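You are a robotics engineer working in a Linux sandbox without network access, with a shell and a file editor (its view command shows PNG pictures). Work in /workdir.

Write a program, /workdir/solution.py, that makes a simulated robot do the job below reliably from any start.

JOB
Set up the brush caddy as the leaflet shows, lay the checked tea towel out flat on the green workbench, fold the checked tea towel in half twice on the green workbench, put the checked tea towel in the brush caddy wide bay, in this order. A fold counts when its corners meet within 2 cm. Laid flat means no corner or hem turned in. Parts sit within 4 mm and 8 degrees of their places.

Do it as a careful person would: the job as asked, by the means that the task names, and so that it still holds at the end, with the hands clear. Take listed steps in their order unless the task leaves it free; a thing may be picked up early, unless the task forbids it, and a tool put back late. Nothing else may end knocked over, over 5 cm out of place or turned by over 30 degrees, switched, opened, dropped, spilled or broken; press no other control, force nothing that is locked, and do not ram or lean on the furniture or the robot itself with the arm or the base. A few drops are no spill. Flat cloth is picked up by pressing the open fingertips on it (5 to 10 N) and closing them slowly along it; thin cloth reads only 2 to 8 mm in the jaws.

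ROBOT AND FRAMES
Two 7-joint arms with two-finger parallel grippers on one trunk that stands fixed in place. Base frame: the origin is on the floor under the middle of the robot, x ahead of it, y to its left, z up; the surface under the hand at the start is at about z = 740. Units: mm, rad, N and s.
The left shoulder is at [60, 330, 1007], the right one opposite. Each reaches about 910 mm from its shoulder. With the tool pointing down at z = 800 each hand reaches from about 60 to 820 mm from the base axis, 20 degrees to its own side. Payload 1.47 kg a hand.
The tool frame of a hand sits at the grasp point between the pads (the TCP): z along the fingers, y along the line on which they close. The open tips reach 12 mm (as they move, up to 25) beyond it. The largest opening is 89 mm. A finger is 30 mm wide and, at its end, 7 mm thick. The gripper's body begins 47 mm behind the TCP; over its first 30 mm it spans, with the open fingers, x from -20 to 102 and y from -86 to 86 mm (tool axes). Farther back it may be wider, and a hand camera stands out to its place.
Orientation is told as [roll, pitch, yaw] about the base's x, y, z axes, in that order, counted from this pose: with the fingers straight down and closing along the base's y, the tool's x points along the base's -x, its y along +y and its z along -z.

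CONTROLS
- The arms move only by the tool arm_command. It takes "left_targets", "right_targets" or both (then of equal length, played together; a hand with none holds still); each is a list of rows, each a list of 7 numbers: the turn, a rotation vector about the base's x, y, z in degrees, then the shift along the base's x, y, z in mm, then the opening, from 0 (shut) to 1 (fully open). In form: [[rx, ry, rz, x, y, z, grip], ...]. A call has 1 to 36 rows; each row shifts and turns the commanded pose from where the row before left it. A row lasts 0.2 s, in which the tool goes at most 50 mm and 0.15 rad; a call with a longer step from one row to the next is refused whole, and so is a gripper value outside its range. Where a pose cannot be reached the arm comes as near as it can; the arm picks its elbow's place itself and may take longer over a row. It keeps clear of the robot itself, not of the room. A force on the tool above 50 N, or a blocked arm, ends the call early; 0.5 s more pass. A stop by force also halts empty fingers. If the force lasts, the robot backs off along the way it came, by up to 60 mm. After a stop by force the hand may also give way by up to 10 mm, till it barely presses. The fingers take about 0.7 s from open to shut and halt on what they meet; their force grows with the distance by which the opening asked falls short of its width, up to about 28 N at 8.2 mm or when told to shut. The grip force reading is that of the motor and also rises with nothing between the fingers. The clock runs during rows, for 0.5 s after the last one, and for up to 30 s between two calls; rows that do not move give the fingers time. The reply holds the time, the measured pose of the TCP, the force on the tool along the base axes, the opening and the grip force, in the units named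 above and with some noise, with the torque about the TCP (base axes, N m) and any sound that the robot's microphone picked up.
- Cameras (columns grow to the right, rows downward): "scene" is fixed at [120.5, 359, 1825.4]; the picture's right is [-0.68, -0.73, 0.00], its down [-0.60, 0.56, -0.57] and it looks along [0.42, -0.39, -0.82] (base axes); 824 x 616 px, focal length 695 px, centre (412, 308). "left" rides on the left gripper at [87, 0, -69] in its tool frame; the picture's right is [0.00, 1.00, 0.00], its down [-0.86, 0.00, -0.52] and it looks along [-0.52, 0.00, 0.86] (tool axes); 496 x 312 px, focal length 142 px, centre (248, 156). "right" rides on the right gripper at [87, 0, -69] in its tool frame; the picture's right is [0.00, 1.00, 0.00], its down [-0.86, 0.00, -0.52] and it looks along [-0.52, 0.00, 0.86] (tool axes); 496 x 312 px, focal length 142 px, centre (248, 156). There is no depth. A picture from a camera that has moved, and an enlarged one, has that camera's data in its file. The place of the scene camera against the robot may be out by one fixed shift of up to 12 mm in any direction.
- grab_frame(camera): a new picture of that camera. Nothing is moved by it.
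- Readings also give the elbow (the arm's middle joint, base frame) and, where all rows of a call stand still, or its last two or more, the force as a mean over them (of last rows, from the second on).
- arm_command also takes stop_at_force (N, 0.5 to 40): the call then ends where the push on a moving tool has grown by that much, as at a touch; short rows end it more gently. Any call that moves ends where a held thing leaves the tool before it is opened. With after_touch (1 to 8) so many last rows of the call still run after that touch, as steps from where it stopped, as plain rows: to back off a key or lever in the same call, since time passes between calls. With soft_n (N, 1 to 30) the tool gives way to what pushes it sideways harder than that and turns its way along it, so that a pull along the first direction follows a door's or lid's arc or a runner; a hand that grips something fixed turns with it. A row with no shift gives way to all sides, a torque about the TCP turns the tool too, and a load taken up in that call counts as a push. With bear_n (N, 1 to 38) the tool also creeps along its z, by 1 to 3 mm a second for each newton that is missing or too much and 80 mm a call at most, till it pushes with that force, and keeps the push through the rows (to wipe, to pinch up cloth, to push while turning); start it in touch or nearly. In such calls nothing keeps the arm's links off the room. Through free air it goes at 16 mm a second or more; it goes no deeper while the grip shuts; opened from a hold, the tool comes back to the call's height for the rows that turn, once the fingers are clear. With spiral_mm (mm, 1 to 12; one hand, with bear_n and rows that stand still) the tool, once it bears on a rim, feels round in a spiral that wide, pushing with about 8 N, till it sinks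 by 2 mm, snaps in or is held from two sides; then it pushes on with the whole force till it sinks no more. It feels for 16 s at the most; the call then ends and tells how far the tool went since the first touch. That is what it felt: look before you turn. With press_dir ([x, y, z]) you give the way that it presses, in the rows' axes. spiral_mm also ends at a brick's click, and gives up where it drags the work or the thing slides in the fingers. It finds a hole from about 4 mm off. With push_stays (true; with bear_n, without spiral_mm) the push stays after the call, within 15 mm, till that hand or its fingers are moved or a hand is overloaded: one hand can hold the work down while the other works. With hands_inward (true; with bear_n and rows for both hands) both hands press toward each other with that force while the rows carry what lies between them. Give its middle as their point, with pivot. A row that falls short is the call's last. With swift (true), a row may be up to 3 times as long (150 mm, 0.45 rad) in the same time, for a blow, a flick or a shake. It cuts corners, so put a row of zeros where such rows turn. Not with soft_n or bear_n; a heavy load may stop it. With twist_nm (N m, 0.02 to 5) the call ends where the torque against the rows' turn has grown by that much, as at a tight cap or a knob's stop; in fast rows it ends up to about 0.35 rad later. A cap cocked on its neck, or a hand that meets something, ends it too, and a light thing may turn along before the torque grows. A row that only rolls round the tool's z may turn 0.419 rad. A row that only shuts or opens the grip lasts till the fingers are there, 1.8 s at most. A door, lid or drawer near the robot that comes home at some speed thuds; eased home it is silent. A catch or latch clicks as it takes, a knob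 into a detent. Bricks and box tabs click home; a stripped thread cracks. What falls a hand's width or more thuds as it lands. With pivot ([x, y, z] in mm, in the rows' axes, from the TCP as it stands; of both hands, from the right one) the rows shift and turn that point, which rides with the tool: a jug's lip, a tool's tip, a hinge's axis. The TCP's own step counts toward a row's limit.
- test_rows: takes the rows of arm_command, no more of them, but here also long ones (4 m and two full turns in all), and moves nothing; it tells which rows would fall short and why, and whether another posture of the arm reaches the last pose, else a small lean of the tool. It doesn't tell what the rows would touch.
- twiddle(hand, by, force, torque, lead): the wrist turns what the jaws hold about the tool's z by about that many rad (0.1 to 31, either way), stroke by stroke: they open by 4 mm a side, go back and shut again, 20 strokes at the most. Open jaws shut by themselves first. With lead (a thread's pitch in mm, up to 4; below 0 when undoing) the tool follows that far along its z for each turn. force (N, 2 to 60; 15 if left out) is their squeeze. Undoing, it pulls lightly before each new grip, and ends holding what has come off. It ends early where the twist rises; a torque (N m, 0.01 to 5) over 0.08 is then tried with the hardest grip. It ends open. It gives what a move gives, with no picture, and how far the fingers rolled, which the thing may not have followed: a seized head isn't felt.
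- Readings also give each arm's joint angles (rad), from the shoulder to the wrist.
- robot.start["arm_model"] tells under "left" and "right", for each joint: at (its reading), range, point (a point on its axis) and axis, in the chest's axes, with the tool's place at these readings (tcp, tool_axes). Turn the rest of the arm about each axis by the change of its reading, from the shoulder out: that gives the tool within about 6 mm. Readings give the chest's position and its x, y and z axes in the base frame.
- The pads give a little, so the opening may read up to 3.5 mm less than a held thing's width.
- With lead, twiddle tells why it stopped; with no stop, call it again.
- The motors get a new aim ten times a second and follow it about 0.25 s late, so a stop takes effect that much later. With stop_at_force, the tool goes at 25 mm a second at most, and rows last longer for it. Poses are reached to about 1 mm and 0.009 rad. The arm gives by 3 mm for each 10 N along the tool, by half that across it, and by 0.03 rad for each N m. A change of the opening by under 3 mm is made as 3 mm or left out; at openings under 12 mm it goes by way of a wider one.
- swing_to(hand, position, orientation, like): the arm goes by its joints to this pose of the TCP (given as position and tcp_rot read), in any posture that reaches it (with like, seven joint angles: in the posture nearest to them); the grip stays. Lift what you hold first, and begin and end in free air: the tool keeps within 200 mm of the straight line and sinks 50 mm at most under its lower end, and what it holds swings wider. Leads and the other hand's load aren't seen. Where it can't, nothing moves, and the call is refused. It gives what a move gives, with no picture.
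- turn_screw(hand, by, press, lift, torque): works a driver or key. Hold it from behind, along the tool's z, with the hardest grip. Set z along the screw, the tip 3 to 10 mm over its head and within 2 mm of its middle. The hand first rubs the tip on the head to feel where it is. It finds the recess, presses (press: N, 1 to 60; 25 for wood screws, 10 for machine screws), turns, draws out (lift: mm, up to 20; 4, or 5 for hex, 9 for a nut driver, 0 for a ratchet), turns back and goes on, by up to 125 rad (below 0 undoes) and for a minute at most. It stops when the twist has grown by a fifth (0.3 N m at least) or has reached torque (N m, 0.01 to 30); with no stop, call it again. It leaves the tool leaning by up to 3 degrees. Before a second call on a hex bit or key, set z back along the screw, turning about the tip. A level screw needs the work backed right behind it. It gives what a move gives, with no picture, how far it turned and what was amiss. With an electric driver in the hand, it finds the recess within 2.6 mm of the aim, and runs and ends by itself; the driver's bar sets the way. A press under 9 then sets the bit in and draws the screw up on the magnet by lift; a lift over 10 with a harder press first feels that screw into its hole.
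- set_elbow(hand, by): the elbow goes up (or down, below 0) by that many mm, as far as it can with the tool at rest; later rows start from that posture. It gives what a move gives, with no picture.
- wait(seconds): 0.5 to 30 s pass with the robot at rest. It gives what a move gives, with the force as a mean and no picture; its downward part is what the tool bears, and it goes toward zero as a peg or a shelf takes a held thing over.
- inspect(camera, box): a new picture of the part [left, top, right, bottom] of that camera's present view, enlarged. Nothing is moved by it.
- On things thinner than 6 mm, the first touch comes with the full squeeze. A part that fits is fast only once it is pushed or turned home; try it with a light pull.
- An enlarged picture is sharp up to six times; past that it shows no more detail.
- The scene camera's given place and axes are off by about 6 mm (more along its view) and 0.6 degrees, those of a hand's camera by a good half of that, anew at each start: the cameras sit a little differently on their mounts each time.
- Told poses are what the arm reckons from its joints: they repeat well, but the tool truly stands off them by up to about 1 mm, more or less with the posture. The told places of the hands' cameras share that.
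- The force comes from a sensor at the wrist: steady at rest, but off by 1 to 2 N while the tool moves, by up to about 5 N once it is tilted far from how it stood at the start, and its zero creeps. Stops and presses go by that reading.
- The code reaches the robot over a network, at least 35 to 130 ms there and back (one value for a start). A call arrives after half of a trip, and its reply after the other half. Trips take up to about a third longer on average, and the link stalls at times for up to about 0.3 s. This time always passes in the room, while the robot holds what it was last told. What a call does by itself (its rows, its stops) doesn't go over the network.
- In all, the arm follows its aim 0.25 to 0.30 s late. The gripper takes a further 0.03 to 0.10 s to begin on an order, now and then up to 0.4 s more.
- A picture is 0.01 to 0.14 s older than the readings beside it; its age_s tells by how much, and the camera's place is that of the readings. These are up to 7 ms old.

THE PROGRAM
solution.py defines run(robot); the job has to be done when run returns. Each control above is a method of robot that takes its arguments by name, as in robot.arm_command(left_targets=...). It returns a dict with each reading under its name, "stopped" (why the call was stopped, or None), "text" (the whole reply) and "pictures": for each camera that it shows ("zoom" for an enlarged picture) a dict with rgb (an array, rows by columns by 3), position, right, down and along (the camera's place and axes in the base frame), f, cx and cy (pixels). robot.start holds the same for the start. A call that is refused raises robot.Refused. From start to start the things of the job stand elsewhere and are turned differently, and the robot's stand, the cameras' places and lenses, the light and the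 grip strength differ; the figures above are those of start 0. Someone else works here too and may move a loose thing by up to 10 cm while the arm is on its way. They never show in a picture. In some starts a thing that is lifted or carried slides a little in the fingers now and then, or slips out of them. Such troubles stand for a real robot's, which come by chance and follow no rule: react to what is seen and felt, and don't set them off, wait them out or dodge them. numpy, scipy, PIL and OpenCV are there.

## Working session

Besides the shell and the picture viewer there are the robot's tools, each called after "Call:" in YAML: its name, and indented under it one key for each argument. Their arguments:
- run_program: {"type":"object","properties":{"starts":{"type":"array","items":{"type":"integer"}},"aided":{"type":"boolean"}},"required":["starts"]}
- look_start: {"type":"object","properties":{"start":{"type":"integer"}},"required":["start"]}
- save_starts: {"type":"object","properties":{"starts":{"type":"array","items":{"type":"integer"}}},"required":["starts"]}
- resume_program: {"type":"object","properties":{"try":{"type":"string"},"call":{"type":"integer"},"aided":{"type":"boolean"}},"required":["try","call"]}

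Start 0 reads:
clock: 0.0
left_position: [395.4, 240.3, 1062.3]
left_tcp_rot: [0.002, 0.002, 0.0]
left_wrist_force: [0.0, 0.0, 0.0]
left_moment: [0.0, 0.0, 0.0]
left_opening: 88.8
left_grip_force: 0.1
left_joint angles: [0.623, -0.468, -0.283, 2.194, -0.129, 1.403, -2.751]
left_elbow: [-2.1, 393.0, 1291.0]
right_position: [420.4, -193.5, 1008.8]
right_tcp_rot: [0.0, 0.0, 0.0]
right_wrist_force: [0.0, 0.0, 0.0]
right_moment: [0.0, 0.0, 0.0]
right_opening: 88.8
right_grip_force: 0.1
right_joint angles: [1.408, -0.52, -0.871, 2.215, -0.407, 1.302, -2.421]
right_elbow: [81.0, -451.1, 1278.1]
chest position: [0.0, -0.1, 1007.1]
chest axes: [[1.0, 0.0004, 0.0], [-0.0004, 1.0, 0.0], [0.0, 0.0, 1.0]]
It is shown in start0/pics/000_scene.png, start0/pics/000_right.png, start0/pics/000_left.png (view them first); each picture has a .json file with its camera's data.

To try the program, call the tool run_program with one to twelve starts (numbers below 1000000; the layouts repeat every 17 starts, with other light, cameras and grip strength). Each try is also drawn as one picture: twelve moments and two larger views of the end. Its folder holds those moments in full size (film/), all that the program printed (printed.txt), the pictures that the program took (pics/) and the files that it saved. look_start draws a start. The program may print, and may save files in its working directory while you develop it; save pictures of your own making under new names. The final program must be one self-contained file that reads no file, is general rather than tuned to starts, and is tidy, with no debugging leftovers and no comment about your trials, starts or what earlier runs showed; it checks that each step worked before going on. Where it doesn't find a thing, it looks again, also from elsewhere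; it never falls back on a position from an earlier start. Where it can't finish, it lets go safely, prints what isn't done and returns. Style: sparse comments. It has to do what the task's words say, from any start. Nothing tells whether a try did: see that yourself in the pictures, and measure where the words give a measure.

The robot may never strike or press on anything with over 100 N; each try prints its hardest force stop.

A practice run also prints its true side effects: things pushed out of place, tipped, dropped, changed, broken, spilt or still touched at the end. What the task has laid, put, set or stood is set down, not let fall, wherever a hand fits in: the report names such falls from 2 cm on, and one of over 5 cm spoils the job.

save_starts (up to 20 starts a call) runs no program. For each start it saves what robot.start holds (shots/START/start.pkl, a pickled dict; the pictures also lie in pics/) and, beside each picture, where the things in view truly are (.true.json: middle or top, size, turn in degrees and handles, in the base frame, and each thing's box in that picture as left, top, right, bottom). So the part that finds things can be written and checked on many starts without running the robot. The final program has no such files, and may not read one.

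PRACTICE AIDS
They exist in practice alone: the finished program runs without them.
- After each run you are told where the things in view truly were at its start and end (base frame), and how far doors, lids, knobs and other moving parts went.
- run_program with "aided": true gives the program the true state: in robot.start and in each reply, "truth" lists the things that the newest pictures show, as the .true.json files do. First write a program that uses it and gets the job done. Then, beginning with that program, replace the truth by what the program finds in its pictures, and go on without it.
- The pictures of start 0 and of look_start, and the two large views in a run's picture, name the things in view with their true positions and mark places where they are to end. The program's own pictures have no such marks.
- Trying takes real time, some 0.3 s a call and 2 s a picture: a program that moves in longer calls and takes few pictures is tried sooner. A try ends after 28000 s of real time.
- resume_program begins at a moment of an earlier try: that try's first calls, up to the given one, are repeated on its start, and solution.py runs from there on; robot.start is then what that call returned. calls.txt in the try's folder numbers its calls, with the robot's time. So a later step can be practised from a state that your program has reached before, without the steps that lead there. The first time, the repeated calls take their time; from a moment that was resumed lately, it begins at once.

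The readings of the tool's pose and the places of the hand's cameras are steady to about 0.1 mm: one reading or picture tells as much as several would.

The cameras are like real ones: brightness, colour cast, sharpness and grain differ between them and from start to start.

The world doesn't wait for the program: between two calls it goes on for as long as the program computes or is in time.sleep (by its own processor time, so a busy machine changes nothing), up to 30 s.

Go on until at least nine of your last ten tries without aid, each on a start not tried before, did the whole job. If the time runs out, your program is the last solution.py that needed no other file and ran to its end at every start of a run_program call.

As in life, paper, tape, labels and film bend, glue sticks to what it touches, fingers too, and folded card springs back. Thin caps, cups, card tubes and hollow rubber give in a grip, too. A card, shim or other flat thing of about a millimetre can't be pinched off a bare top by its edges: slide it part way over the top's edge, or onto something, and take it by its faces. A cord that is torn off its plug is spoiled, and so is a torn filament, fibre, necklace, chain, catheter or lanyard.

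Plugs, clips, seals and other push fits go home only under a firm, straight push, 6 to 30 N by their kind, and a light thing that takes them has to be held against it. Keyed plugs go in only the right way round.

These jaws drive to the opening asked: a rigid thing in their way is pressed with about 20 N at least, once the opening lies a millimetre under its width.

```bash
cd /workdir; ls -laR . | head -50; cat start0/pics/*.json; nproc; free -g; python3 -V; pip list 2>/dev/null
```

```text
.:
total 16
drwxr-xr-x  4 agent agent 4096 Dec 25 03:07 .
drwxr-xr-x 22 root  root  4096 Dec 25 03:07 ..
drwxr-xr-x  2 agent agent 4096 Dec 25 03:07 pics
drwxr-xr-x  3 agent agent 4096 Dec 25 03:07 start0

./pics:
total 8
drwxr-xr-x 2 agent agent 4096 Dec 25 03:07 .
drwxr-xr-x 4 agent agent 4096 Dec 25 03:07 ..

./start0:
total 12
drwxr-xr-x 3 agent agent 4096 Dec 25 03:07 .
drwxr-xr-x 4 agent agent 4096 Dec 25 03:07 ..
drwxr-xr-x 2 agent agent 4096 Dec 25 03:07 pics

./start0/pics:
total 1112
drwxr-xr-x 2 agent agent   4096 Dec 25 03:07 .
drwxr-xr-x 3 agent agent   4096 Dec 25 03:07 ..
-rw-r--r-- 1 agent agent    193 Jan  1  1970 000_left.json
-rw-r--r-- 1 agent agent 236008 Jan  1  1970 000_left.png
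-rw-r--r-- 1 agent agent    195 Jan  1  1970 000_right.json
-rw-r--r-- 1 agent agent 259287 Jan  1  1970 000_right.png
-rw-r--r-- 1 agent agent    196 Jan  1  1970 000_scene.json
-rw-r--r-- 1 agent agent 615383 Jan  1  1970 000_scene.png
{"position": [309.2, 239.5, 1132.4], "right": [-0.0018, 1.0, 0.0018], "down": [0.8557, 0.0006, 0.5174], "along": [0.5174, 0.0026, -0.8557], "f": 141.6, "cx": 248.0, "cy": 156.0, "age_s": 0.079}{"position": [333.3, -193.3, 1078.8], "right": [-0.0016, 1.0, -0.0002], "down": [0.8551, 0.0015, 0.5186], "along": [0.5186, 0.0006, -0.8551], "f": 141.6, "cx": 248.0, "cy": 156.0, "age_s": 0.096}{"position": [120.5, 359.0, 1825.4], "right": [-0.6841, -0.7294, 0.0], "down": [-0.598, 0.5608, -0.5727], "along": [0.4177, -0.3917, -0.8198], "f": 695.0, "cx": 412.0, "cy": 308.0, "age_s": 0.087}2
               total        used        free      shared  buff/cache   available
Mem:               3           0           3           0           0           3
Swap:              0           0           0
Python 3.13.15
```

View /workdir/start0/pics/000_scene.png

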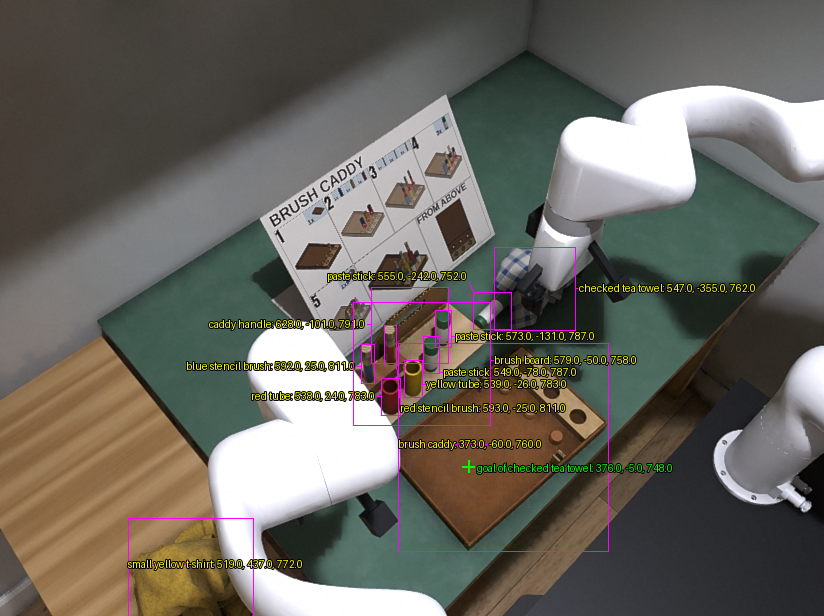

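View /workdir/start0/pics/000_left.png

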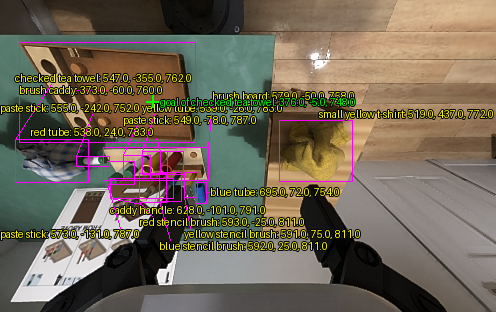

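View /workdir/start0/pics/000_right.png

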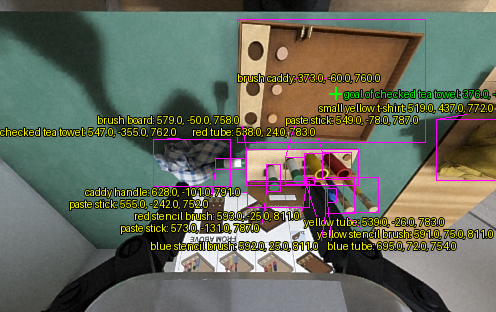

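Call:
save_starts:
  starts: [0,1,2,3,4,5,6,7,8,9,10,11,12,13,14,15,16]

```text
shots/0: start.pkl, pics/000_scene.true.json, pics/000_right.true.json, pics/000_left.true.json
shots/1: start.pkl, pics/000_scene.true.json, pics/000_right.true.json, pics/000_left.true.json
shots/2: start.pkl, pics/000_scene.true.json, pics/000_right.true.json, pics/000_left.true.json
shots/3: start.pkl, pics/000_scene.true.json, pics/000_right.true.json, pics/000_left.true.json
shots/4: start.pkl, pics/000_scene.true.json, pics/000_right.true.json, pics/000_left.true.json
shots/5: start.pkl, pics/000_scene.true.json, pics/000_right.true.json, pics/000_left.true.json
shots/6: start.pkl, pics/000_scene.true.json, pics/000_right.true.json, pics/000_left.true.json
shots/7: start.pkl, pics/000_scene.true.json, pics/000_right.true.json, pics/000_left.true.json
shots/8: start.pkl, pics/000_scene.true.json, pics/000_right.true.json, pics/000_left.true.json
shots/9: start.pkl, pics/000_scene.true.json, pics/000_right.true.json, pics/000_left.true.json
shots/10: start.pkl, pics/000_scene.true.json, pics/000_right.true.json, pics/000_left.true.json
shots/11: start.pkl, pics/000_scene.true.json, pics/000_right.true.json, pics/000_left.true.json
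shots/12: start.pkl, pics/000_scene.true.json, pics/000_right.true.json, pics/000_left.true.json
shots/13: start.pkl, pics/000_scene.true.json, pics/000_right.true.json, pics/000_left.true.json
shots/14: start.pkl, pics/000_scene.true.json, pics/000_right.true.json, pics/000_left.true.json
shots/15: start.pkl, pics/000_scene.true.json, pics/000_right.true.json, pics/000_left.true.json
shots/16: start.pkl, pics/000_scene.true.json, pics/000_right.true.json, pics/000_left.true.json
```

```bash
cd /workdir; ls -R shots/0; cat shots/0/pics/000_scene.true.json; echo; python3 -c "
import pickle
s=pickle.load(open('shots/0/start.pkl','rb'))
for k,v in s.items():
    if k=='pictures':
        for c,p in v.items(): print(c,{a:(b.shape if a=='rgb' else b) for a,b in p.items()})
    else: print(k,':',v)
"; python3 -c "import numpy,scipy,cv2,PIL;print(numpy.__version__,scipy.__version__,cv2.__version__,PIL.__version__)"; python3 -c "import matplotlib"; which gcc g++
```

```text
shots/0:
pics
start.pkl

shots/0/pics:
000_left.json
000_left.png
000_left.true.json
000_right.json
000_right.png
000_right.true.json
000_scene.json
000_scene.png
000_scene.true.json
{"time_s": 0.0, "things": [{"name": "brush caddy", "centre": [373.0, -60.0, 760.0], "size": [310.0, 200.0, 40.0], "yaw": -93.0, "tilt": 0, "foot_top_z": [740.0, 780.0], "box": [398, 343, 608, 551]}, {"name": "caddy handle", "centre": [628.0, -101.0, 791.0], "size": [190.0, 6.0, 90.0], "yaw": -89.0, "tilt": 0, "foot_top_z": [746.0, 836.0], "box": [371, 287, 448, 363]}, {"name": "red tube", "centre": [538.0, 24.0, 783.0], "size": [30.0, 29.0, 75.0], "yaw": -89.0, "tilt": 0, "foot_top_z": [746.0, 821.0], "box": [381, 378, 400, 415]}, {"name": "red stencil brush", "centre": [593.0, -25.0, 811.0], "size": [18.0, 18.0, 130.0], "yaw":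 -89.0, "tilt": 0, "foot_top_z": [746.0, 876.0], "box": [384, 325, 396, 365]}, {"name": "paste stick", "centre": [549.0, -78.0, 787.0], "size": [25.0, 25.0, 82.0], "yaw": -89.0, "tilt": 0, "foot_top_z": [746.0, 828.0], "box": [423, 336, 439, 373]}, {"name": "yellow tube", "centre": [539.0, -26.0, 783.0], "size": [30.0, 29.0, 75.0], "yaw": -89.0, "tilt": 0, "foot_top_z": [746.0, 821.0], "box": [404, 360, 422, 397]}, {"name": "yellow stencil brush", "centre": [591.0, 75.0, 811.0], "size": [18.0, 18.0, 130.0], "yaw": -89.0, "tilt": 0, "foot_top_z": [746.0, 876.0]}, {"name": "paste stick", "centre": [573.0, -131.0, 787.0], "size": [25.0, 25.0, 82.0], "yaw": -131.0, "tilt": 0, "foot_top_z": [746.0, 828.0], "box": [435, 310, 451, 347]}, {"name": "blue tube", "centre": [695.0, 72.0, 754.0], "size": [30.0, 29.0, 75.0], "yaw": -91.0, "tilt": 90, "foot_top_z": [736.0, 773.0]}, {"name": "blue stencil brush", "centre": [592.0, 25.0, 811.0], "size": [18.0, 18.0, 130.0], "yaw": -89.0, "tilt": 0, "foot_top_z": [746.0, 876.0], "box": [361, 344, 374, 383]}, {"name": "paste stick", "centre": [555.0, -242.0, 752.0], "size": [25.0, 25.0, 82.0], "yaw": -175.0, "tilt": 90, "foot_top_z": [738.0, 767.0], "box": [473, 292, 511, 329]}, {"name": "checked tea towel", "centre": [547.0, -355.0, 762.0], "corners": [[506.0, -242.0, 741.0], [536.0, -460.0, 741.0], [577.0, -448.0, 743.0], [596.0, -291.0, 749.0]], "top_z": 803.0, "own_corners": [[506.0, -242.0, 741.0], [490.0, -346.0, 741.0], [536.0, -460.0, 741.0], [560.0, -295.0, 748.0]], "lies_open": 0.2, "box": [494, 247, 575, 330]}, {"name": "green workbench", "top": [648.0, -298.0, 740.0], "size": [1190.0, 790.0], "yaw": -90.0}, {"name": "brush caddy wide bay", "top": [376.0, -5.0, 748.0], "size": [188.0, 188.0], "yaw": -93.0}, {"name": "brush board",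 "centre": [579.0, -50.0, 758.0], "size": [300.0, 125.0, 36.0], "yaw": -89.0, "tilt": 0, "foot_top_z": [740.0, 776.0], "box": [353, 302, 490, 425]}, {"name": "small yellow t-shirt", "centre": [519.0, 437.0, 772.0], "corners": [[437.0, 374.0, 742.0], [588.0, 356.0, 744.0], [606.0, 490.0, 742.0], [479.0, 542.0, 749.0]], "top_z": 856.0, "own_corners": [[428.0, 407.0, 746.0], [515.0, 399.0, 742.0], [593.0, 366.0, 743.0], [487.0, 532.0, 741.0]], "lies_open": 0.23, "neck": [608.0, 483.0, 747.0], "box": [128, 518, 253, 616]}]}
stopped : None
text : clock: 0.0
left_position: [395.4, 240.3, 1062.3]
left_tcp_rot: [0.002, 0.002, 0.0]
left_wrist_force: [0.0, 0.0, 0.0]
left_moment: [0.0, 0.0, 0.0]
left_opening: 88.8
left_grip_force: 0.1
left_joint angles: [0.623, -0.468, -0.283, 2.194, -0.129, 1.403, -2.751]
left_elbow: [-2.1, 393.0, 1291.0]
right_position: [420.4, -193.5, 1008.8]
right_tcp_rot: [0.0, 0.0, 0.0]
right_wrist_force: [0.0, 0.0, 0.0]
right_moment: [0.0, 0.0, 0.0]
right_opening: 88.8
right_grip_force: 0.1
right_joint angles: [1.408, -0.52, -0.871, 2.215, -0.407, 1.302, -2.421]
right_elbow: [81.0, -451.1, 1278.1]
chest position: [0.0, -0.1, 1007.1]
chest axes: [[1.0, 0.0004, 0.0], [-0.0004, 1.0, 0.0], [0.0, 0.0, 1.0]]
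clock : 0.0
left_position : [395.4, 240.3, 1062.3]
left_tcp_rot : [0.002, 0.002, 0.0]
left_wrist_force : [0.0, 0.0, 0.0]
left_moment : [0.0, 0.0, 0.0]
left_opening : 88.8
left_grip_force : 0.1
left_joint angles : [0.623, -0.468, -0.283, 2.194, -0.129, 1.403, -2.751]
left_elbow : [-2.1, 393.0, 1291.0]
right_position : [420.4, -193.5, 1008.8]
right_tcp_rot : [0.0, 0.0, 0.0]
right_wrist_force : [0.0, 0.0, 0.0]
right_moment : [0.0, 0.0, 0.0]
right_opening : 88.8
right_grip_force : 0.1
right_joint angles : [1.408, -0.52, -0.871, 2.215, -0.407, 1.302, -2.421]
right_elbow : [81.0, -451.1, 1278.1]
chest position : [0.0, -0.1, 1007.1]
chest axes : [[1.0, 0.0004, 0.0], [-0.0004, 1.0, 0.0], [0.0, 0.0, 1.0]]
scene {'position': array([ 120.5,  359. , 1825.4]), 'right': array([-0.6841, -0.7294,  0.    ]), 'down': array([-0.598 ,  0.5608, -0.5727]), 'along': array([ 0.4177, -0.3917, -0.8198]), 'f': 695.0, 'cx': 412.0, 'cy': 308.0, 'age_s': 0.087, 'rgb': (616, 824, 3)}
right {'position': array([ 333.3, -193.3, 1078.8]), 'right': array([-1.6e-03,  1.0e+00, -2.0e-04]), 'down': array([0.8551, 0.0015, 0.5186]), 'along': array([ 5.186e-01,  6.000e-04, -8.551e-01]), 'f': 141.6, 'cx': 248.0, 'cy': 156.0, 'age_s': 0.096, 'rgb': (312, 496, 3)}
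left {'position': array([ 309.2,  239.5, 1132.4]), 'right': array([-0.0018,  1.    ,  0.0018]), 'down': array([8.557e-01, 6.000e-04, 5.174e-01]), 'along': array([ 0.5174,  0.0026, -0.8557]), 'f': 141.6, 'cx': 248.0, 'cy': 156.0, 'age_s': 0.079, 'rgb': (312, 496, 3)}
arm_model : {'left': {'at': [0.62273, -0.4681, -0.28327, 2.19353, -0.1295, 1.40359, -2.75099], 'range': [[-3.05433, 3.05433], [-2.02458, 2.05949], [-3.05433, 3.05433], [-0.05236, 3.15905], [-3.05433, 3.05433], [-1.65806, 3.10669], [-3.05433, 3.05433]], 'point': [[60.0, 330.0, 0.0], [60.0, 330.0, 0.0], [-47.4, 407.1, 261.5], [-2.3, 392.8, 284.2], [325.7, 268.6, 302.2], [325.7, 268.6, 302.2], [395.8, 239.9, 205.1]], 'axis': [[0.0, 0.0, -1.0], [0.5832, 0.8123, 0.0], [0.3665, -0.2631, -0.8924], [0.3573, 0.9254, -0.1261], [-0.9116, 0.3749, 0.1686], [0.3806, 0.9248, 0.0012], [0.0015, -0.0019, 1.0]], 'slides': [False, False, False, False, False, False, False], 'tcp': [395.6, 240.2, 55.3], 'tool_axes': [[-1.0, -0.0002, 0.0015], [-0.0002, 1.0, 0.0019], [-0.0015, 0.0019, -1.0]]}, 'right': {'at': [1.409, -0.52046, -0.87162, 2.21535, -0.40614, 1.30254, -2.42025], 'range': [[-3.05433, 3.05433], [-2.02458, 2.05949], [-3.05433, 3.05433], [-0.05236, 3.15905], [-3.05433, 3.05433], [-1.65806, 3.10669], [-3.05433, 3.05433]], 'point': [[60.0, -330.0, 0.0], [60.0, -330.0, 0.0], [36.5, -473.8, 254.2], [80.9, -451.4, 271.0], [363.2, -243.7, 248.8], [363.2, -243.7, 248.8], [420.3, -193.6, 151.7]], 'axis': [[0.0, 0.0, 1.0], [-0.9869, 0.161, 0.0], [-0.0801, -0.4909, 0.8676], [-0.5282, 0.759, 0.3807], [0.7239, 0.6369, -0.2653], [-0.6606, 0.7508, -0.0003], [-0.0001, -0.0004, -1.0]], 'slides': [False, False, False, False, False, False, False], 'tcp': [420.3, -193.6, 1.9], 'tool_axes': [[-1.0, -0.0003, 0.0001], [-0.0003, 1.0, -0.0004], [-0.0001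, -0.0004, -1.0]]}}
2.3.5 1.16.1 4.12.0 12.3.0Traceback (most recent call last):
  File "<string>", line 1, in <module>
    import matplotlib
ModuleNotFoundError: No module named 'matplotlib'
which: no gcc in (/usr/local/sbin:/usr/local/bin:/usr/sbin:/usr/bin:/sbin:/bin)
which: no g++ in (/usr/local/sbin:/usr/local/bin:/usr/sbin:/usr/bin:/sbin:/bin)
```

View /workdir/shots/0/pics/000_scene.png

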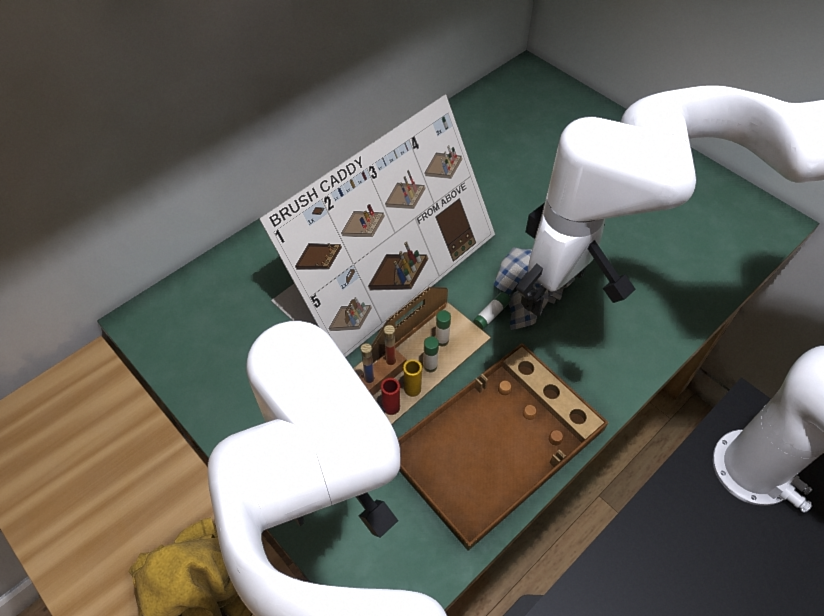

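```bash
cd /workdir; mkdir -p tmp; cat > montage.py <<'E'
import sys,cv2,numpy as np
def montage(files,out,cols,scale=1.0,labels=None):
    ims=[cv2.imread(f) if isinstance(f,str) else f for f in files]
    ims=[cv2.resize(i,None,fx=scale,fy=scale,interpolation=cv2.INTER_AREA if scale<1 else cv2.INTER_CUBIC) for i in ims]
    h=max(i.shape[0] for i in ims);w=max(i.shape[1] for i in ims)
    rows=(len(ims)+cols-1)//cols
    M=np.zeros((rows*h,cols*w,3),np.uint8)
    for k,i in enumerate(ims):
        r,c=divmod(k,cols);M[r*h:r*h+i.shape[0],c*w:c*w+i.shape[1]]=i
        cv2.putText(M,str(labels[k] if labels else k),(c*w+4,r*h+16),0,0.55,(0,255,255),2)
    cv2.imwrite(out,M)
if __name__=='__main__':
    montage(sys.argv[4:],sys.argv[1],int(sys.argv[2]),float(sys.argv[3]),[f.split('/')[-1][:-4] for f in sys.argv[4:]])
E
python3 -c "
from montage import *
for a in range(3):
    r=list(range(1+a*6,min(17,7+a*6)))
    montage([f'shots/{i}/pics/000_scene.png' for i in r],f'tmp/m{a}.png',3,0.75,r)
"
python3 - <<'E'
import json
for i in range(17):
    seen={}
    for c in ['scene','left','right']:
        for t in json.load(open(f'/workdir/shots/{i}/pics/000_{c}.true.json'))['things']:
            seen[(t['name'],tuple(t.get('centre',t.get('top'))))]=t
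    print('---',i)
    for k,t in sorted(seen.items()):
        print('  ',t['name'],[int(v) for v in k[1]],[int(v) for v in t.get('size',[])],t.get('yaw',''),t.get('tilt',''),t.get('lies_open',''))
E
```

```text
--- 0
   blue stencil brush [592, 25, 811] [18, 18, 130] -89.0 0 
   blue tube [695, 72, 754] [30, 29, 75] -91.0 90 
   brush board [579, -50, 758] [300, 125, 36] -89.0 0 
   brush caddy [373, -60, 760] [310, 200, 40] -93.0 0 
   brush caddy wide bay [376, -5, 748] [188, 188] -93.0  
   caddy handle [628, -101, 791] [190, 6, 90] -89.0 0 
   checked tea towel [547, -355, 762] []   0.2
   green workbench [648, -298, 740] [1190, 790] -90.0  
   paste stick [549, -78, 787] [25, 25, 82] -89.0 0 
   paste stick [555, -242, 752] [25, 25, 82] -175.0 90 
   paste stick [573, -131, 787] [25, 25, 82] -131.0 0 
   red stencil brush [593, -25, 811] [18, 18, 130] -89.0 0 
   red tube [538, 24, 783] [30, 29, 75] -89.0 0 
   small yellow t-shirt [519, 437, 772] []   0.23
   yellow stencil brush [591, 75, 811] [18, 18, 130] -89.0 0 
   yellow tube [539, -26, 783] [30, 29, 75] -89.0 0 
--- 1
   blue stencil brush [547, -33, 811] [18, 18, 130] -90.0 0 
   blue tube [627, 70, 754] [30, 29, 75] -51.0 90 
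   brush board [533, -108, 758] [300, 125, 36] -90.0 0 
   brush caddy [334, -55, 760] [310, 200, 40] -93.0 0 
   brush caddy wide bay [337, 0, 748] [188, 188] -93.0  
   caddy handle [581, -160, 791] [190, 6, 90] -90.0 0 
   checked tea towel [369, -456, 766] []   0.18
   green workbench [598, -348, 740] [1190, 790] -90.0  
   paste stick [503, -136, 787] [25, 25, 82] -90.0 0 
   paste stick [527, -301, 752] [25, 25, 82] -179.0 90 
   paste stick [547, -209, 787] [25, 25, 82] -32.0 0 
   red stencil brush [547, -83, 811] [18, 18, 130] -90.0 0 
   red tube [493, -33, 783] [30, 29, 75] -90.0 0 
   small yellow t-shirt [469, 387, 772] []   0.23
   yellow stencil brush [547, 17, 811] [18, 18, 130] -90.0 0 
   yellow tube [493, -83, 783] [30, 29, 75] -90.0 0 
--- 2
   blue stencil brush [545, -1, 811] [18, 18, 130] -88.0 0 
   blue tube [647, 35, 754] [30, 29, 75] -89.0 90 
   brush board [533, -76, 758] [300, 125, 36] -88.0 0 
   brush caddy [332, -84, 760] [310, 200, 40] -94.0 0 
   brush caddy wide bay [336, -29, 748] [188, 188] -94.0  
   caddy handle [583, -126, 791] [190, 6, 90] -88.0 0 
   caddy leaflet [734, -432, 873] [420, 193, 265] -86.0 0 
   checked tea towel [397, -476, 761] []   0.2
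   green workbench [598, -348, 740] [1190, 790] -90.0  
   paste stick [473, -315, 781] [25, 25, 82] -117.0 0 
   paste stick [506, -157, 787] [25, 25, 82] -88.0 0 
   paste stick [515, -102, 787] [25, 25, 82] -134.0 0 
   red stencil brush [546, -51, 811] [18, 18, 130] -88.0 0 
   red tube [491, -3, 783] [30, 29, 75] -88.0 0 
   yellow stencil brush [543, 49, 811] [18, 18, 130] -88.0 0 
   yellow tube [492, -53, 783] [30, 29, 75] -88.0 0 
--- 3
   blue stencil brush [550, -12, 811] [18, 18, 130] -93.0 0 
   blue tube [533, -229, 783] [30, 29, 75] 145.0 0 
   brush board [533, -86, 758] [300, 125, 36] -93.0 0 
   brush caddy [335, -114, 760] [310, 200, 40] -89.0 0 
   brush caddy wide bay [334, -59, 748] [188, 188] -89.0  
   caddy handle [578, -140, 791] [190, 6, 90] -93.0 0 
   checked tea towel [395, -482, 762] []   0.18
   green workbench [598, -348, 740] [1190, 790] -90.0  
   paste stick [473, -302, 781] [25, 25, 82] 68.0 0 
   paste stick [533, -120, 787] [25, 25, 82] 26.0 0 
   paste stick [597, 36, 787] [25, 25, 82] 62.0 0 
   red stencil brush [548, -62, 811] [18, 18, 130] -93.0 0 
   red tube [496, -10, 783] [30, 29, 75] -93.0 0 
   small yellow t-shirt [469, 387, 772] []   0.23
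   yellow stencil brush [552, 38, 811] [18, 18, 130] -93.0 0 
   yellow tube [494, -60, 783] [30, 29, 75] -93.0 0 
--- 4
   blue stencil brush [607, 77, 811] [18, 18, 130] -91.0 0 
   blue tube [652, 114, 783] [30, 29, 75] -35.0 0 
   brush board [592, 3, 758] [300, 125, 36] -91.0 0 
   brush caddy [385, -44, 760] [310, 200, 40] -87.0 0 
   brush caddy wide bay [383, 11, 748] [188, 188] -87.0  
   caddy handle [638, -50, 791] [190, 6, 90] -91.0 0 
   checked tea towel [530, -431, 764] []   0.16
   green workbench [648, -248, 740] [1190, 790] -90.0  
   paste stick [546, -270, 781] [25, 25, 82] -51.0 0 
   paste stick [567, -82, 787] [25, 25, 82] 87.0 0 
   paste stick [598, -132, 787] [25, 25, 82] -86.0 0 
   red stencil brush [606, 27, 811] [18, 18, 130] -91.0 0 
   red tube [553, 78, 783] [30, 29, 75] -91.0 0 
   small yellow t-shirt [519, 487, 772] []   0.23
   yellow stencil brush [608, 127, 811] [18, 18, 130] -91.0 0 
   yellow tube [552, 28, 783] [30, 29, 75] -91.0 0 
--- 5
   blue stencil brush [595, -147, 811] [18, 18, 130] -89.0 0 
   blue tube [541, -97, 783] [30, 29, 75] -89.0 0 
   brush board [582, -222, 758] [300, 125, 36] -89.0 0 
   brush caddy [374, -221, 760] [310, 200, 40] -86.0 0 
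   brush caddy wide bay [371, -167, 748] [188, 188] -86.0  
   caddy handle [631, -273, 791] [190, 6, 90] -89.0 0 
   caddy leaflet [825, -377, 873] [420, 193, 265] -98.0 0 
   checked tea towel [465, -587, 763] []   0.19
   green workbench [648, -448, 740] [1190, 790] -90.0  
   paste stick [552, -250, 787] [25, 25, 82] -89.0 0 
   paste stick [576, -416, 781] [25, 25, 82] 14.0 0 
   paste stick [598, -298, 787] [25, 25, 82] 150.0 0 
   red stencil brush [596, -197, 811] [18, 18, 130] -89.0 0 
   red tube [646, -4, 754] [30, 29, 75] 152.0 90 
   yellow stencil brush [595, -97, 811] [18, 18, 130] -89.0 0 
   yellow tube [542, -197, 783] [30, 29, 75] -89.0 0 
--- 6
   blue stencil brush [554, -58, 811] [18, 18, 130] -87.0 0 
   blue tube [497, -11, 783] [30, 29, 75] -87.0 0 
   brush board [544, -133, 758] [300, 125, 36] -87.0 0 
   brush caddy [344, -123, 760] [310, 200, 40] -94.0 0 
   brush caddy wide bay [347, -68, 748] [188, 188] -94.0  
   caddy handle [595, -183, 791] [190, 6, 90] -87.0 0 
   checked tea towel [468, -423, 764] []   0.18
   green workbench [598, -348, 740] [1190, 790] -90.0  
   paste stick [496, -329, 781] [25, 25, 82] -145.0 0 
   paste stick [505, -157, 787] [25, 25, 82] -67.0 0 
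   paste stick [588, -4, 787] [25, 25, 82] 82.0 0 
   red stencil brush [557, -108, 811] [18, 18, 130] -87.0 0 
   red tube [500, -61, 783] [30, 29, 75] -87.0 0 
   small yellow t-shirt [469, 387, 772] []   0.23
   yellow stencil brush [551, -8, 811] [18, 18, 130] -87.0 0 
   yellow tube [503, -111, 783] [30, 29, 75] -87.0 0 
--- 7
   blue stencil brush [594, 34, 811] [18, 18, 130] -88.0 0 
   blue tube [538, 82, 783] [30, 29, 75] -88.0 0 
   brush board [583, -41, 758] [300, 125, 36] -88.0 0 
   brush caddy [371, -101, 761] [310, 200, 40] -92.0 0 
   brush caddy wide bay [373, -46, 749] [188, 188] -92.0  
   caddy handle [633, -92, 791] [190, 6, 90] -88.0 0 
   checked tea towel [437, -359, 763] []   0.16
   green workbench [648, -298, 740] [1190, 790] -90.0  
   paste stick [529, -88, 787] [25, 25, 82] -86.0 0 
   paste stick [543, -276, 781] [25, 25, 82] 168.0 0 
   paste stick [597, -88, 787] [25, 25, 82] 92.0 0 
   red stencil brush [596, -16, 811] [18, 18, 130] -88.0 0 
   red tube [637, 95, 783] [30, 29, 75] -5.0 0 
   small yellow t-shirt [519, 437, 772] []   0.23
   yellow stencil brush [592, 84, 811] [18, 18, 130] -88.0 0 
   yellow tube [542, -18, 783] [30, 29, 75] -88.0 0 
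--- 8
   blue stencil brush [597, 17, 811] [18, 18, 130] -90.0 0 
   blue tube [703, 74, 754] [30, 29, 75] -96.0 90 
   brush board [583, -58, 758] [300, 125, 36] -90.0 0 
   brush caddy [382, -82, 760] [310, 200, 40] -86.0 0 
   brush caddy wide bay [379, -27, 748] [188, 188] -86.0  
   caddy handle [631, -110, 791] [190, 6, 90] -90.0 0 
   checked tea towel [468, -439, 761] []   0.2
   green workbench [648, -298, 740] [1190, 790] -90.0  
   paste stick [553, -138, 787] [25, 25, 82] -90.0 0 
   paste stick [567, -261, 781] [25, 25, 82] 5.0 0 
   paste stick [589, -85, 787] [25, 25, 82] 156.0 0 
   red stencil brush [597, -33, 811] [18, 18, 130] -90.0 0 
   red tube [543, 17, 783] [30, 29, 75] -90.0 0 
   small yellow t-shirt [519, 437, 772] []   0.23
   yellow stencil brush [597, 67, 811] [18, 18, 130] -90.0 0 
   yellow tube [543, -33, 783] [30, 29, 75] -90.0 0 
--- 9
   blue stencil brush [551, 1, 811] [18, 18, 130] -91.0 0 
   blue tube [498, 52, 783] [30, 29, 75] -91.0 0 
   brush board [536, -74, 758] [300, 125, 36] -91.0 0 
   brush caddy [355, -79, 760] [310, 200, 40] -90.0 0 
   brush caddy wide bay [354, -24, 748] [188, 188] -90.0  
   caddy handle [583, -126, 791] [190, 6, 90] -91.0 0 
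   checked tea towel [446, -494, 761] []   0.21
   green workbench [598, -348, 740] [1190, 790] -90.0  
   paste stick [513, -305, 781] [25, 25, 82] 42.0 0 
   paste stick [516, -152, 787] [25, 25, 82] -177.0 0 
   paste stick [544, -93, 787] [25, 25, 82] -36.0 0 
   red stencil brush [550, -49, 811] [18, 18, 130] -91.0 0 
   red tube [497, 2, 783] [30, 29, 75] -91.0 0 
   small yellow t-shirt [469, 387, 772] []   0.23
   yellow stencil brush [552, 51, 811] [18, 18, 130] -91.0 0 
   yellow tube [659, 51, 754] [30, 29, 75] 97.0 90 
--- 10
   blue stencil brush [547, -83, 811] [18, 18, 130] -90.0 0 
   blue tube [493, -33, 783] [30, 29, 75] -90.0 0 
   brush board [533, -158, 758] [300, 125, 36] -90.0 0 
   brush caddy [330, -152, 760] [310, 200, 40] -88.0 0 
   brush caddy wide bay [327, -97, 748] [188, 188] -88.0  
   caddy handle [581, -210, 791] [190, 6, 90] -90.0 0 
   checked tea towel [475, -541, 763] []   0.21
   green workbench [598, -398, 740] [1190, 790] -90.0  
   paste stick [503, -238, 787] [25, 25, 82] -90.0 0 
   paste stick [517, -416, 781] [25, 25, 82] 28.0 0 
   paste stick [586, -17, 787] [25, 25, 82] 156.0 0 
   red stencil brush [547, -133, 811] [18, 18, 130] -90.0 0 
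   red tube [540, -183, 783] [30, 29, 75] -33.0 0 
   small yellow t-shirt [469, 337, 772] []   0.23
   yellow stencil brush [547, -33, 811] [18, 18, 130] -90.0 0 
   yellow tube [652, -35, 754] [30, 29, 75] 95.0 90 
--- 11
   blue stencil brush [598, 24, 811] [18, 18, 130] -89.0 0 
   blue tube [638, 23, 783] [30, 29, 75] 175.0 0 
   brush board [586, -51, 758] [300, 125, 36] -89.0 0 
   brush caddy [396, -109, 760] [310, 200, 40] -88.0 0 
   brush caddy wide bay [393, -54, 748] [188, 188] -88.0  
   caddy handle [634, -102, 791] [190, 6, 90] -89.0 0 
   checked tea towel [485, -482, 761] []   0.2
   green workbench [648, -298, 740] [1190, 790] -90.0  
   paste stick [565, -179, 787] [25, 25, 82] 67.0 0 
   paste stick [574, -300, 781] [25, 25, 82] 4.0 0 
   paste stick [687, 77, 752] [25, 25, 82] -89.0 90 
   red stencil brush [599, -26, 811] [18, 18, 130] -89.0 0 
   red tube [544, 23, 783] [30, 29, 75] -89.0 0 
   small yellow t-shirt [519, 437, 772] []   0.23
   yellow stencil brush [598, 74, 811] [18, 18, 130] -89.0 0 
   yellow tube [598, -85, 783] [30, 29, 75] -102.0 0 
--- 12
   blue stencil brush [538, 53, 811] [18, 18, 130] -89.0 0 
   blue tube [514, 183, 754] [30, 29, 75] 177.0 90 
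   brush board [525, -22, 758] [300, 125, 36] -89.0 0 
   brush caddy [326, 20, 760] [310, 200, 40] -90.0 0 
   brush caddy wide bay [326, 75, 748] [188, 188] -90.0  
   caddy handle [574, -73, 791] [190, 6, 90] -89.0 0 
   checked tea towel [430, -387, 764] []   0.18
   green workbench [598, -248, 740] [1190, 790] -90.0  
   paste stick [450, -208, 781] [25, 25, 82] -74.0 0 
   paste stick [516, -97, 787] [25, 25, 82] 75.0 0 
   paste stick [539, -162, 787] [25, 25, 82] 27.0 0 
   red stencil brush [539, 3, 811] [18, 18, 130] -89.0 0 
   red tube [522, -38, 783] [30, 29, 75] 165.0 0 
   small yellow t-shirt [469, 487, 772] []   0.23
   yellow stencil brush [538, 103, 811] [18, 18, 130] -89.0 0 
   yellow tube [577, 118, 783] [30, 29, 75] 94.0 0 
--- 13
   blue stencil brush [647, -33, 811] [18, 18, 130] -90.0 0 
   blue tube [593, 17, 783] [30, 29, 75] -90.0 0 
   brush board [633, -108, 758] [300, 125, 36] -90.0 0 
   brush caddy [430, -126, 760] [310, 200, 40] 87.0 0 
   brush caddy wide bay [427, -181, 748] [188, 188] 87.0  
   caddy handle [681, -160, 791] [190, 6, 90] -90.0 0 
   checked tea towel [566, -444, 762] []   0.18
   green workbench [698, -348, 740] [1190, 790] -90.0  
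   paste stick [576, -111, 787] [25, 25, 82] -172.0 0 
   paste stick [581, -224, 787] [25, 25, 82] 119.0 0 
   paste stick [603, -383, 781] [25, 25, 82] 27.0 0 
   red stencil brush [647, -83, 811] [18, 18, 130] -90.0 0 
   red tube [593, -33, 783] [30, 29, 75] -90.0 0 
   small yellow t-shirt [569, 387, 772] []   0.23
   yellow stencil brush [647, 17, 811] [18, 18, 130] -90.0 0 
   yellow tube [647, -231, 783] [30, 29, 75] -91.0 0 
--- 14
   blue stencil brush [657, -71, 811] [18, 18, 130] -91.0 0 
   blue tube [604, -20, 783] [30, 29, 75] -91.0 0 
   brush board [642, -146, 758] [300, 125, 36] -91.0 0 
   brush caddy [431, -206, 760] [310, 200, 40] -87.0 0 
   brush caddy wide bay [428, -151, 748] [188, 188] -87.0  
   caddy handle [689, -199, 791] [190, 6, 90] -91.0 0 
   checked tea towel [594, -505, 760] []   0.19
   green workbench [698, -398, 740] [1190, 790] -90.0  
   paste stick [610, -337, 752] [25, 25, 82] -175.0 90 
   paste stick [610, -225, 787] [25, 25, 82] -91.0 0 
   paste stick [651, -292, 787] [25, 25, 82] -180.0 0 
   red stencil brush [656, -121, 811] [18, 18, 130] -91.0 0 
   red tube [603, -70, 783] [30, 29, 75] -91.0 0 
   small yellow t-shirt [569, 337, 772] []   0.23
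   yellow stencil brush [658, -21, 811] [18, 18, 130] -91.0 0 
   yellow tube [602, -120, 783] [30, 29, 75] -91.0 0 
--- 15
   blue stencil brush [547, -83, 811] [18, 18, 130] -90.0 0 
   blue tube [493, -33, 783] [30, 29, 75] -90.0 0 
   brush caddy [335, -107, 760] [310, 200, 40] -85.0 0 
   brush caddy wide bay [330, -53, 748] [188, 188] -85.0  
   caddy handle [581, -210, 791] [190, 6, 90] -90.0 0 
   caddy leaflet [754, -270, 873] [420, 193, 265] -102.0 0 
   checked tea towel [427, -458, 767] []   0.19
   green workbench [598, -398, 740] [1190, 790] -90.0  
   paste stick [491, -461, 781] [25, 25, 82] -45.0 0 
   paste stick [503, -186, 787] [25, 25, 82] -90.0 0 
   paste stick [526, -267, 787] [25, 25, 82] -132.0 0 
   red stencil brush [547, -133, 811] [18, 18, 130] -90.0 0 
   red tube [493, -83, 783] [30, 29, 75] -90.0 0 
   small yellow t-shirt [469, 337, 772] []   0.23
   yellow stencil brush [547, -33, 811] [18, 18, 130] -90.0 0 
   yellow tube [493, -133, 783] [30, 29, 75] -90.0 0 
--- 16
   blue stencil brush [551, -16, 811] [18, 18, 130] -92.0 0 
   blue tube [498, 36, 783] [30, 29, 75] -92.0 0 
   brush board [534, -90, 758] [300, 125, 36] -92.0 0 
   brush caddy [341, -121, 760] [310, 200, 40] -89.0 0 
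   brush caddy wide bay [340, -66, 748] [188, 188] -89.0  
   caddy handle [581, -144, 791] [190, 6, 90] -92.0 0 
   checked tea towel [431, -452, 764] []   0.19
   green workbench [598, -348, 740] [1190, 790] -90.0  
   paste stick [514, -299, 781] [25, 25, 82] -174.0 0 
   paste stick [520, -127, 787] [25, 25, 82] 13.0 0 
   paste stick [541, -177, 787] [25, 25, 82] -28.0 0 
   red stencil brush [549, -66, 811] [18, 18, 130] -92.0 0 
   red tube [652, 26, 754] [30, 29, 75] 89.0 90 
   small yellow t-shirt [469, 387, 772] []   0.23
   yellow stencil brush [552, 34, 811] [18, 18, 130] -92.0 0 
   yellow tube [495, -64, 783] [30, 29, 75] -92.0 0 
```

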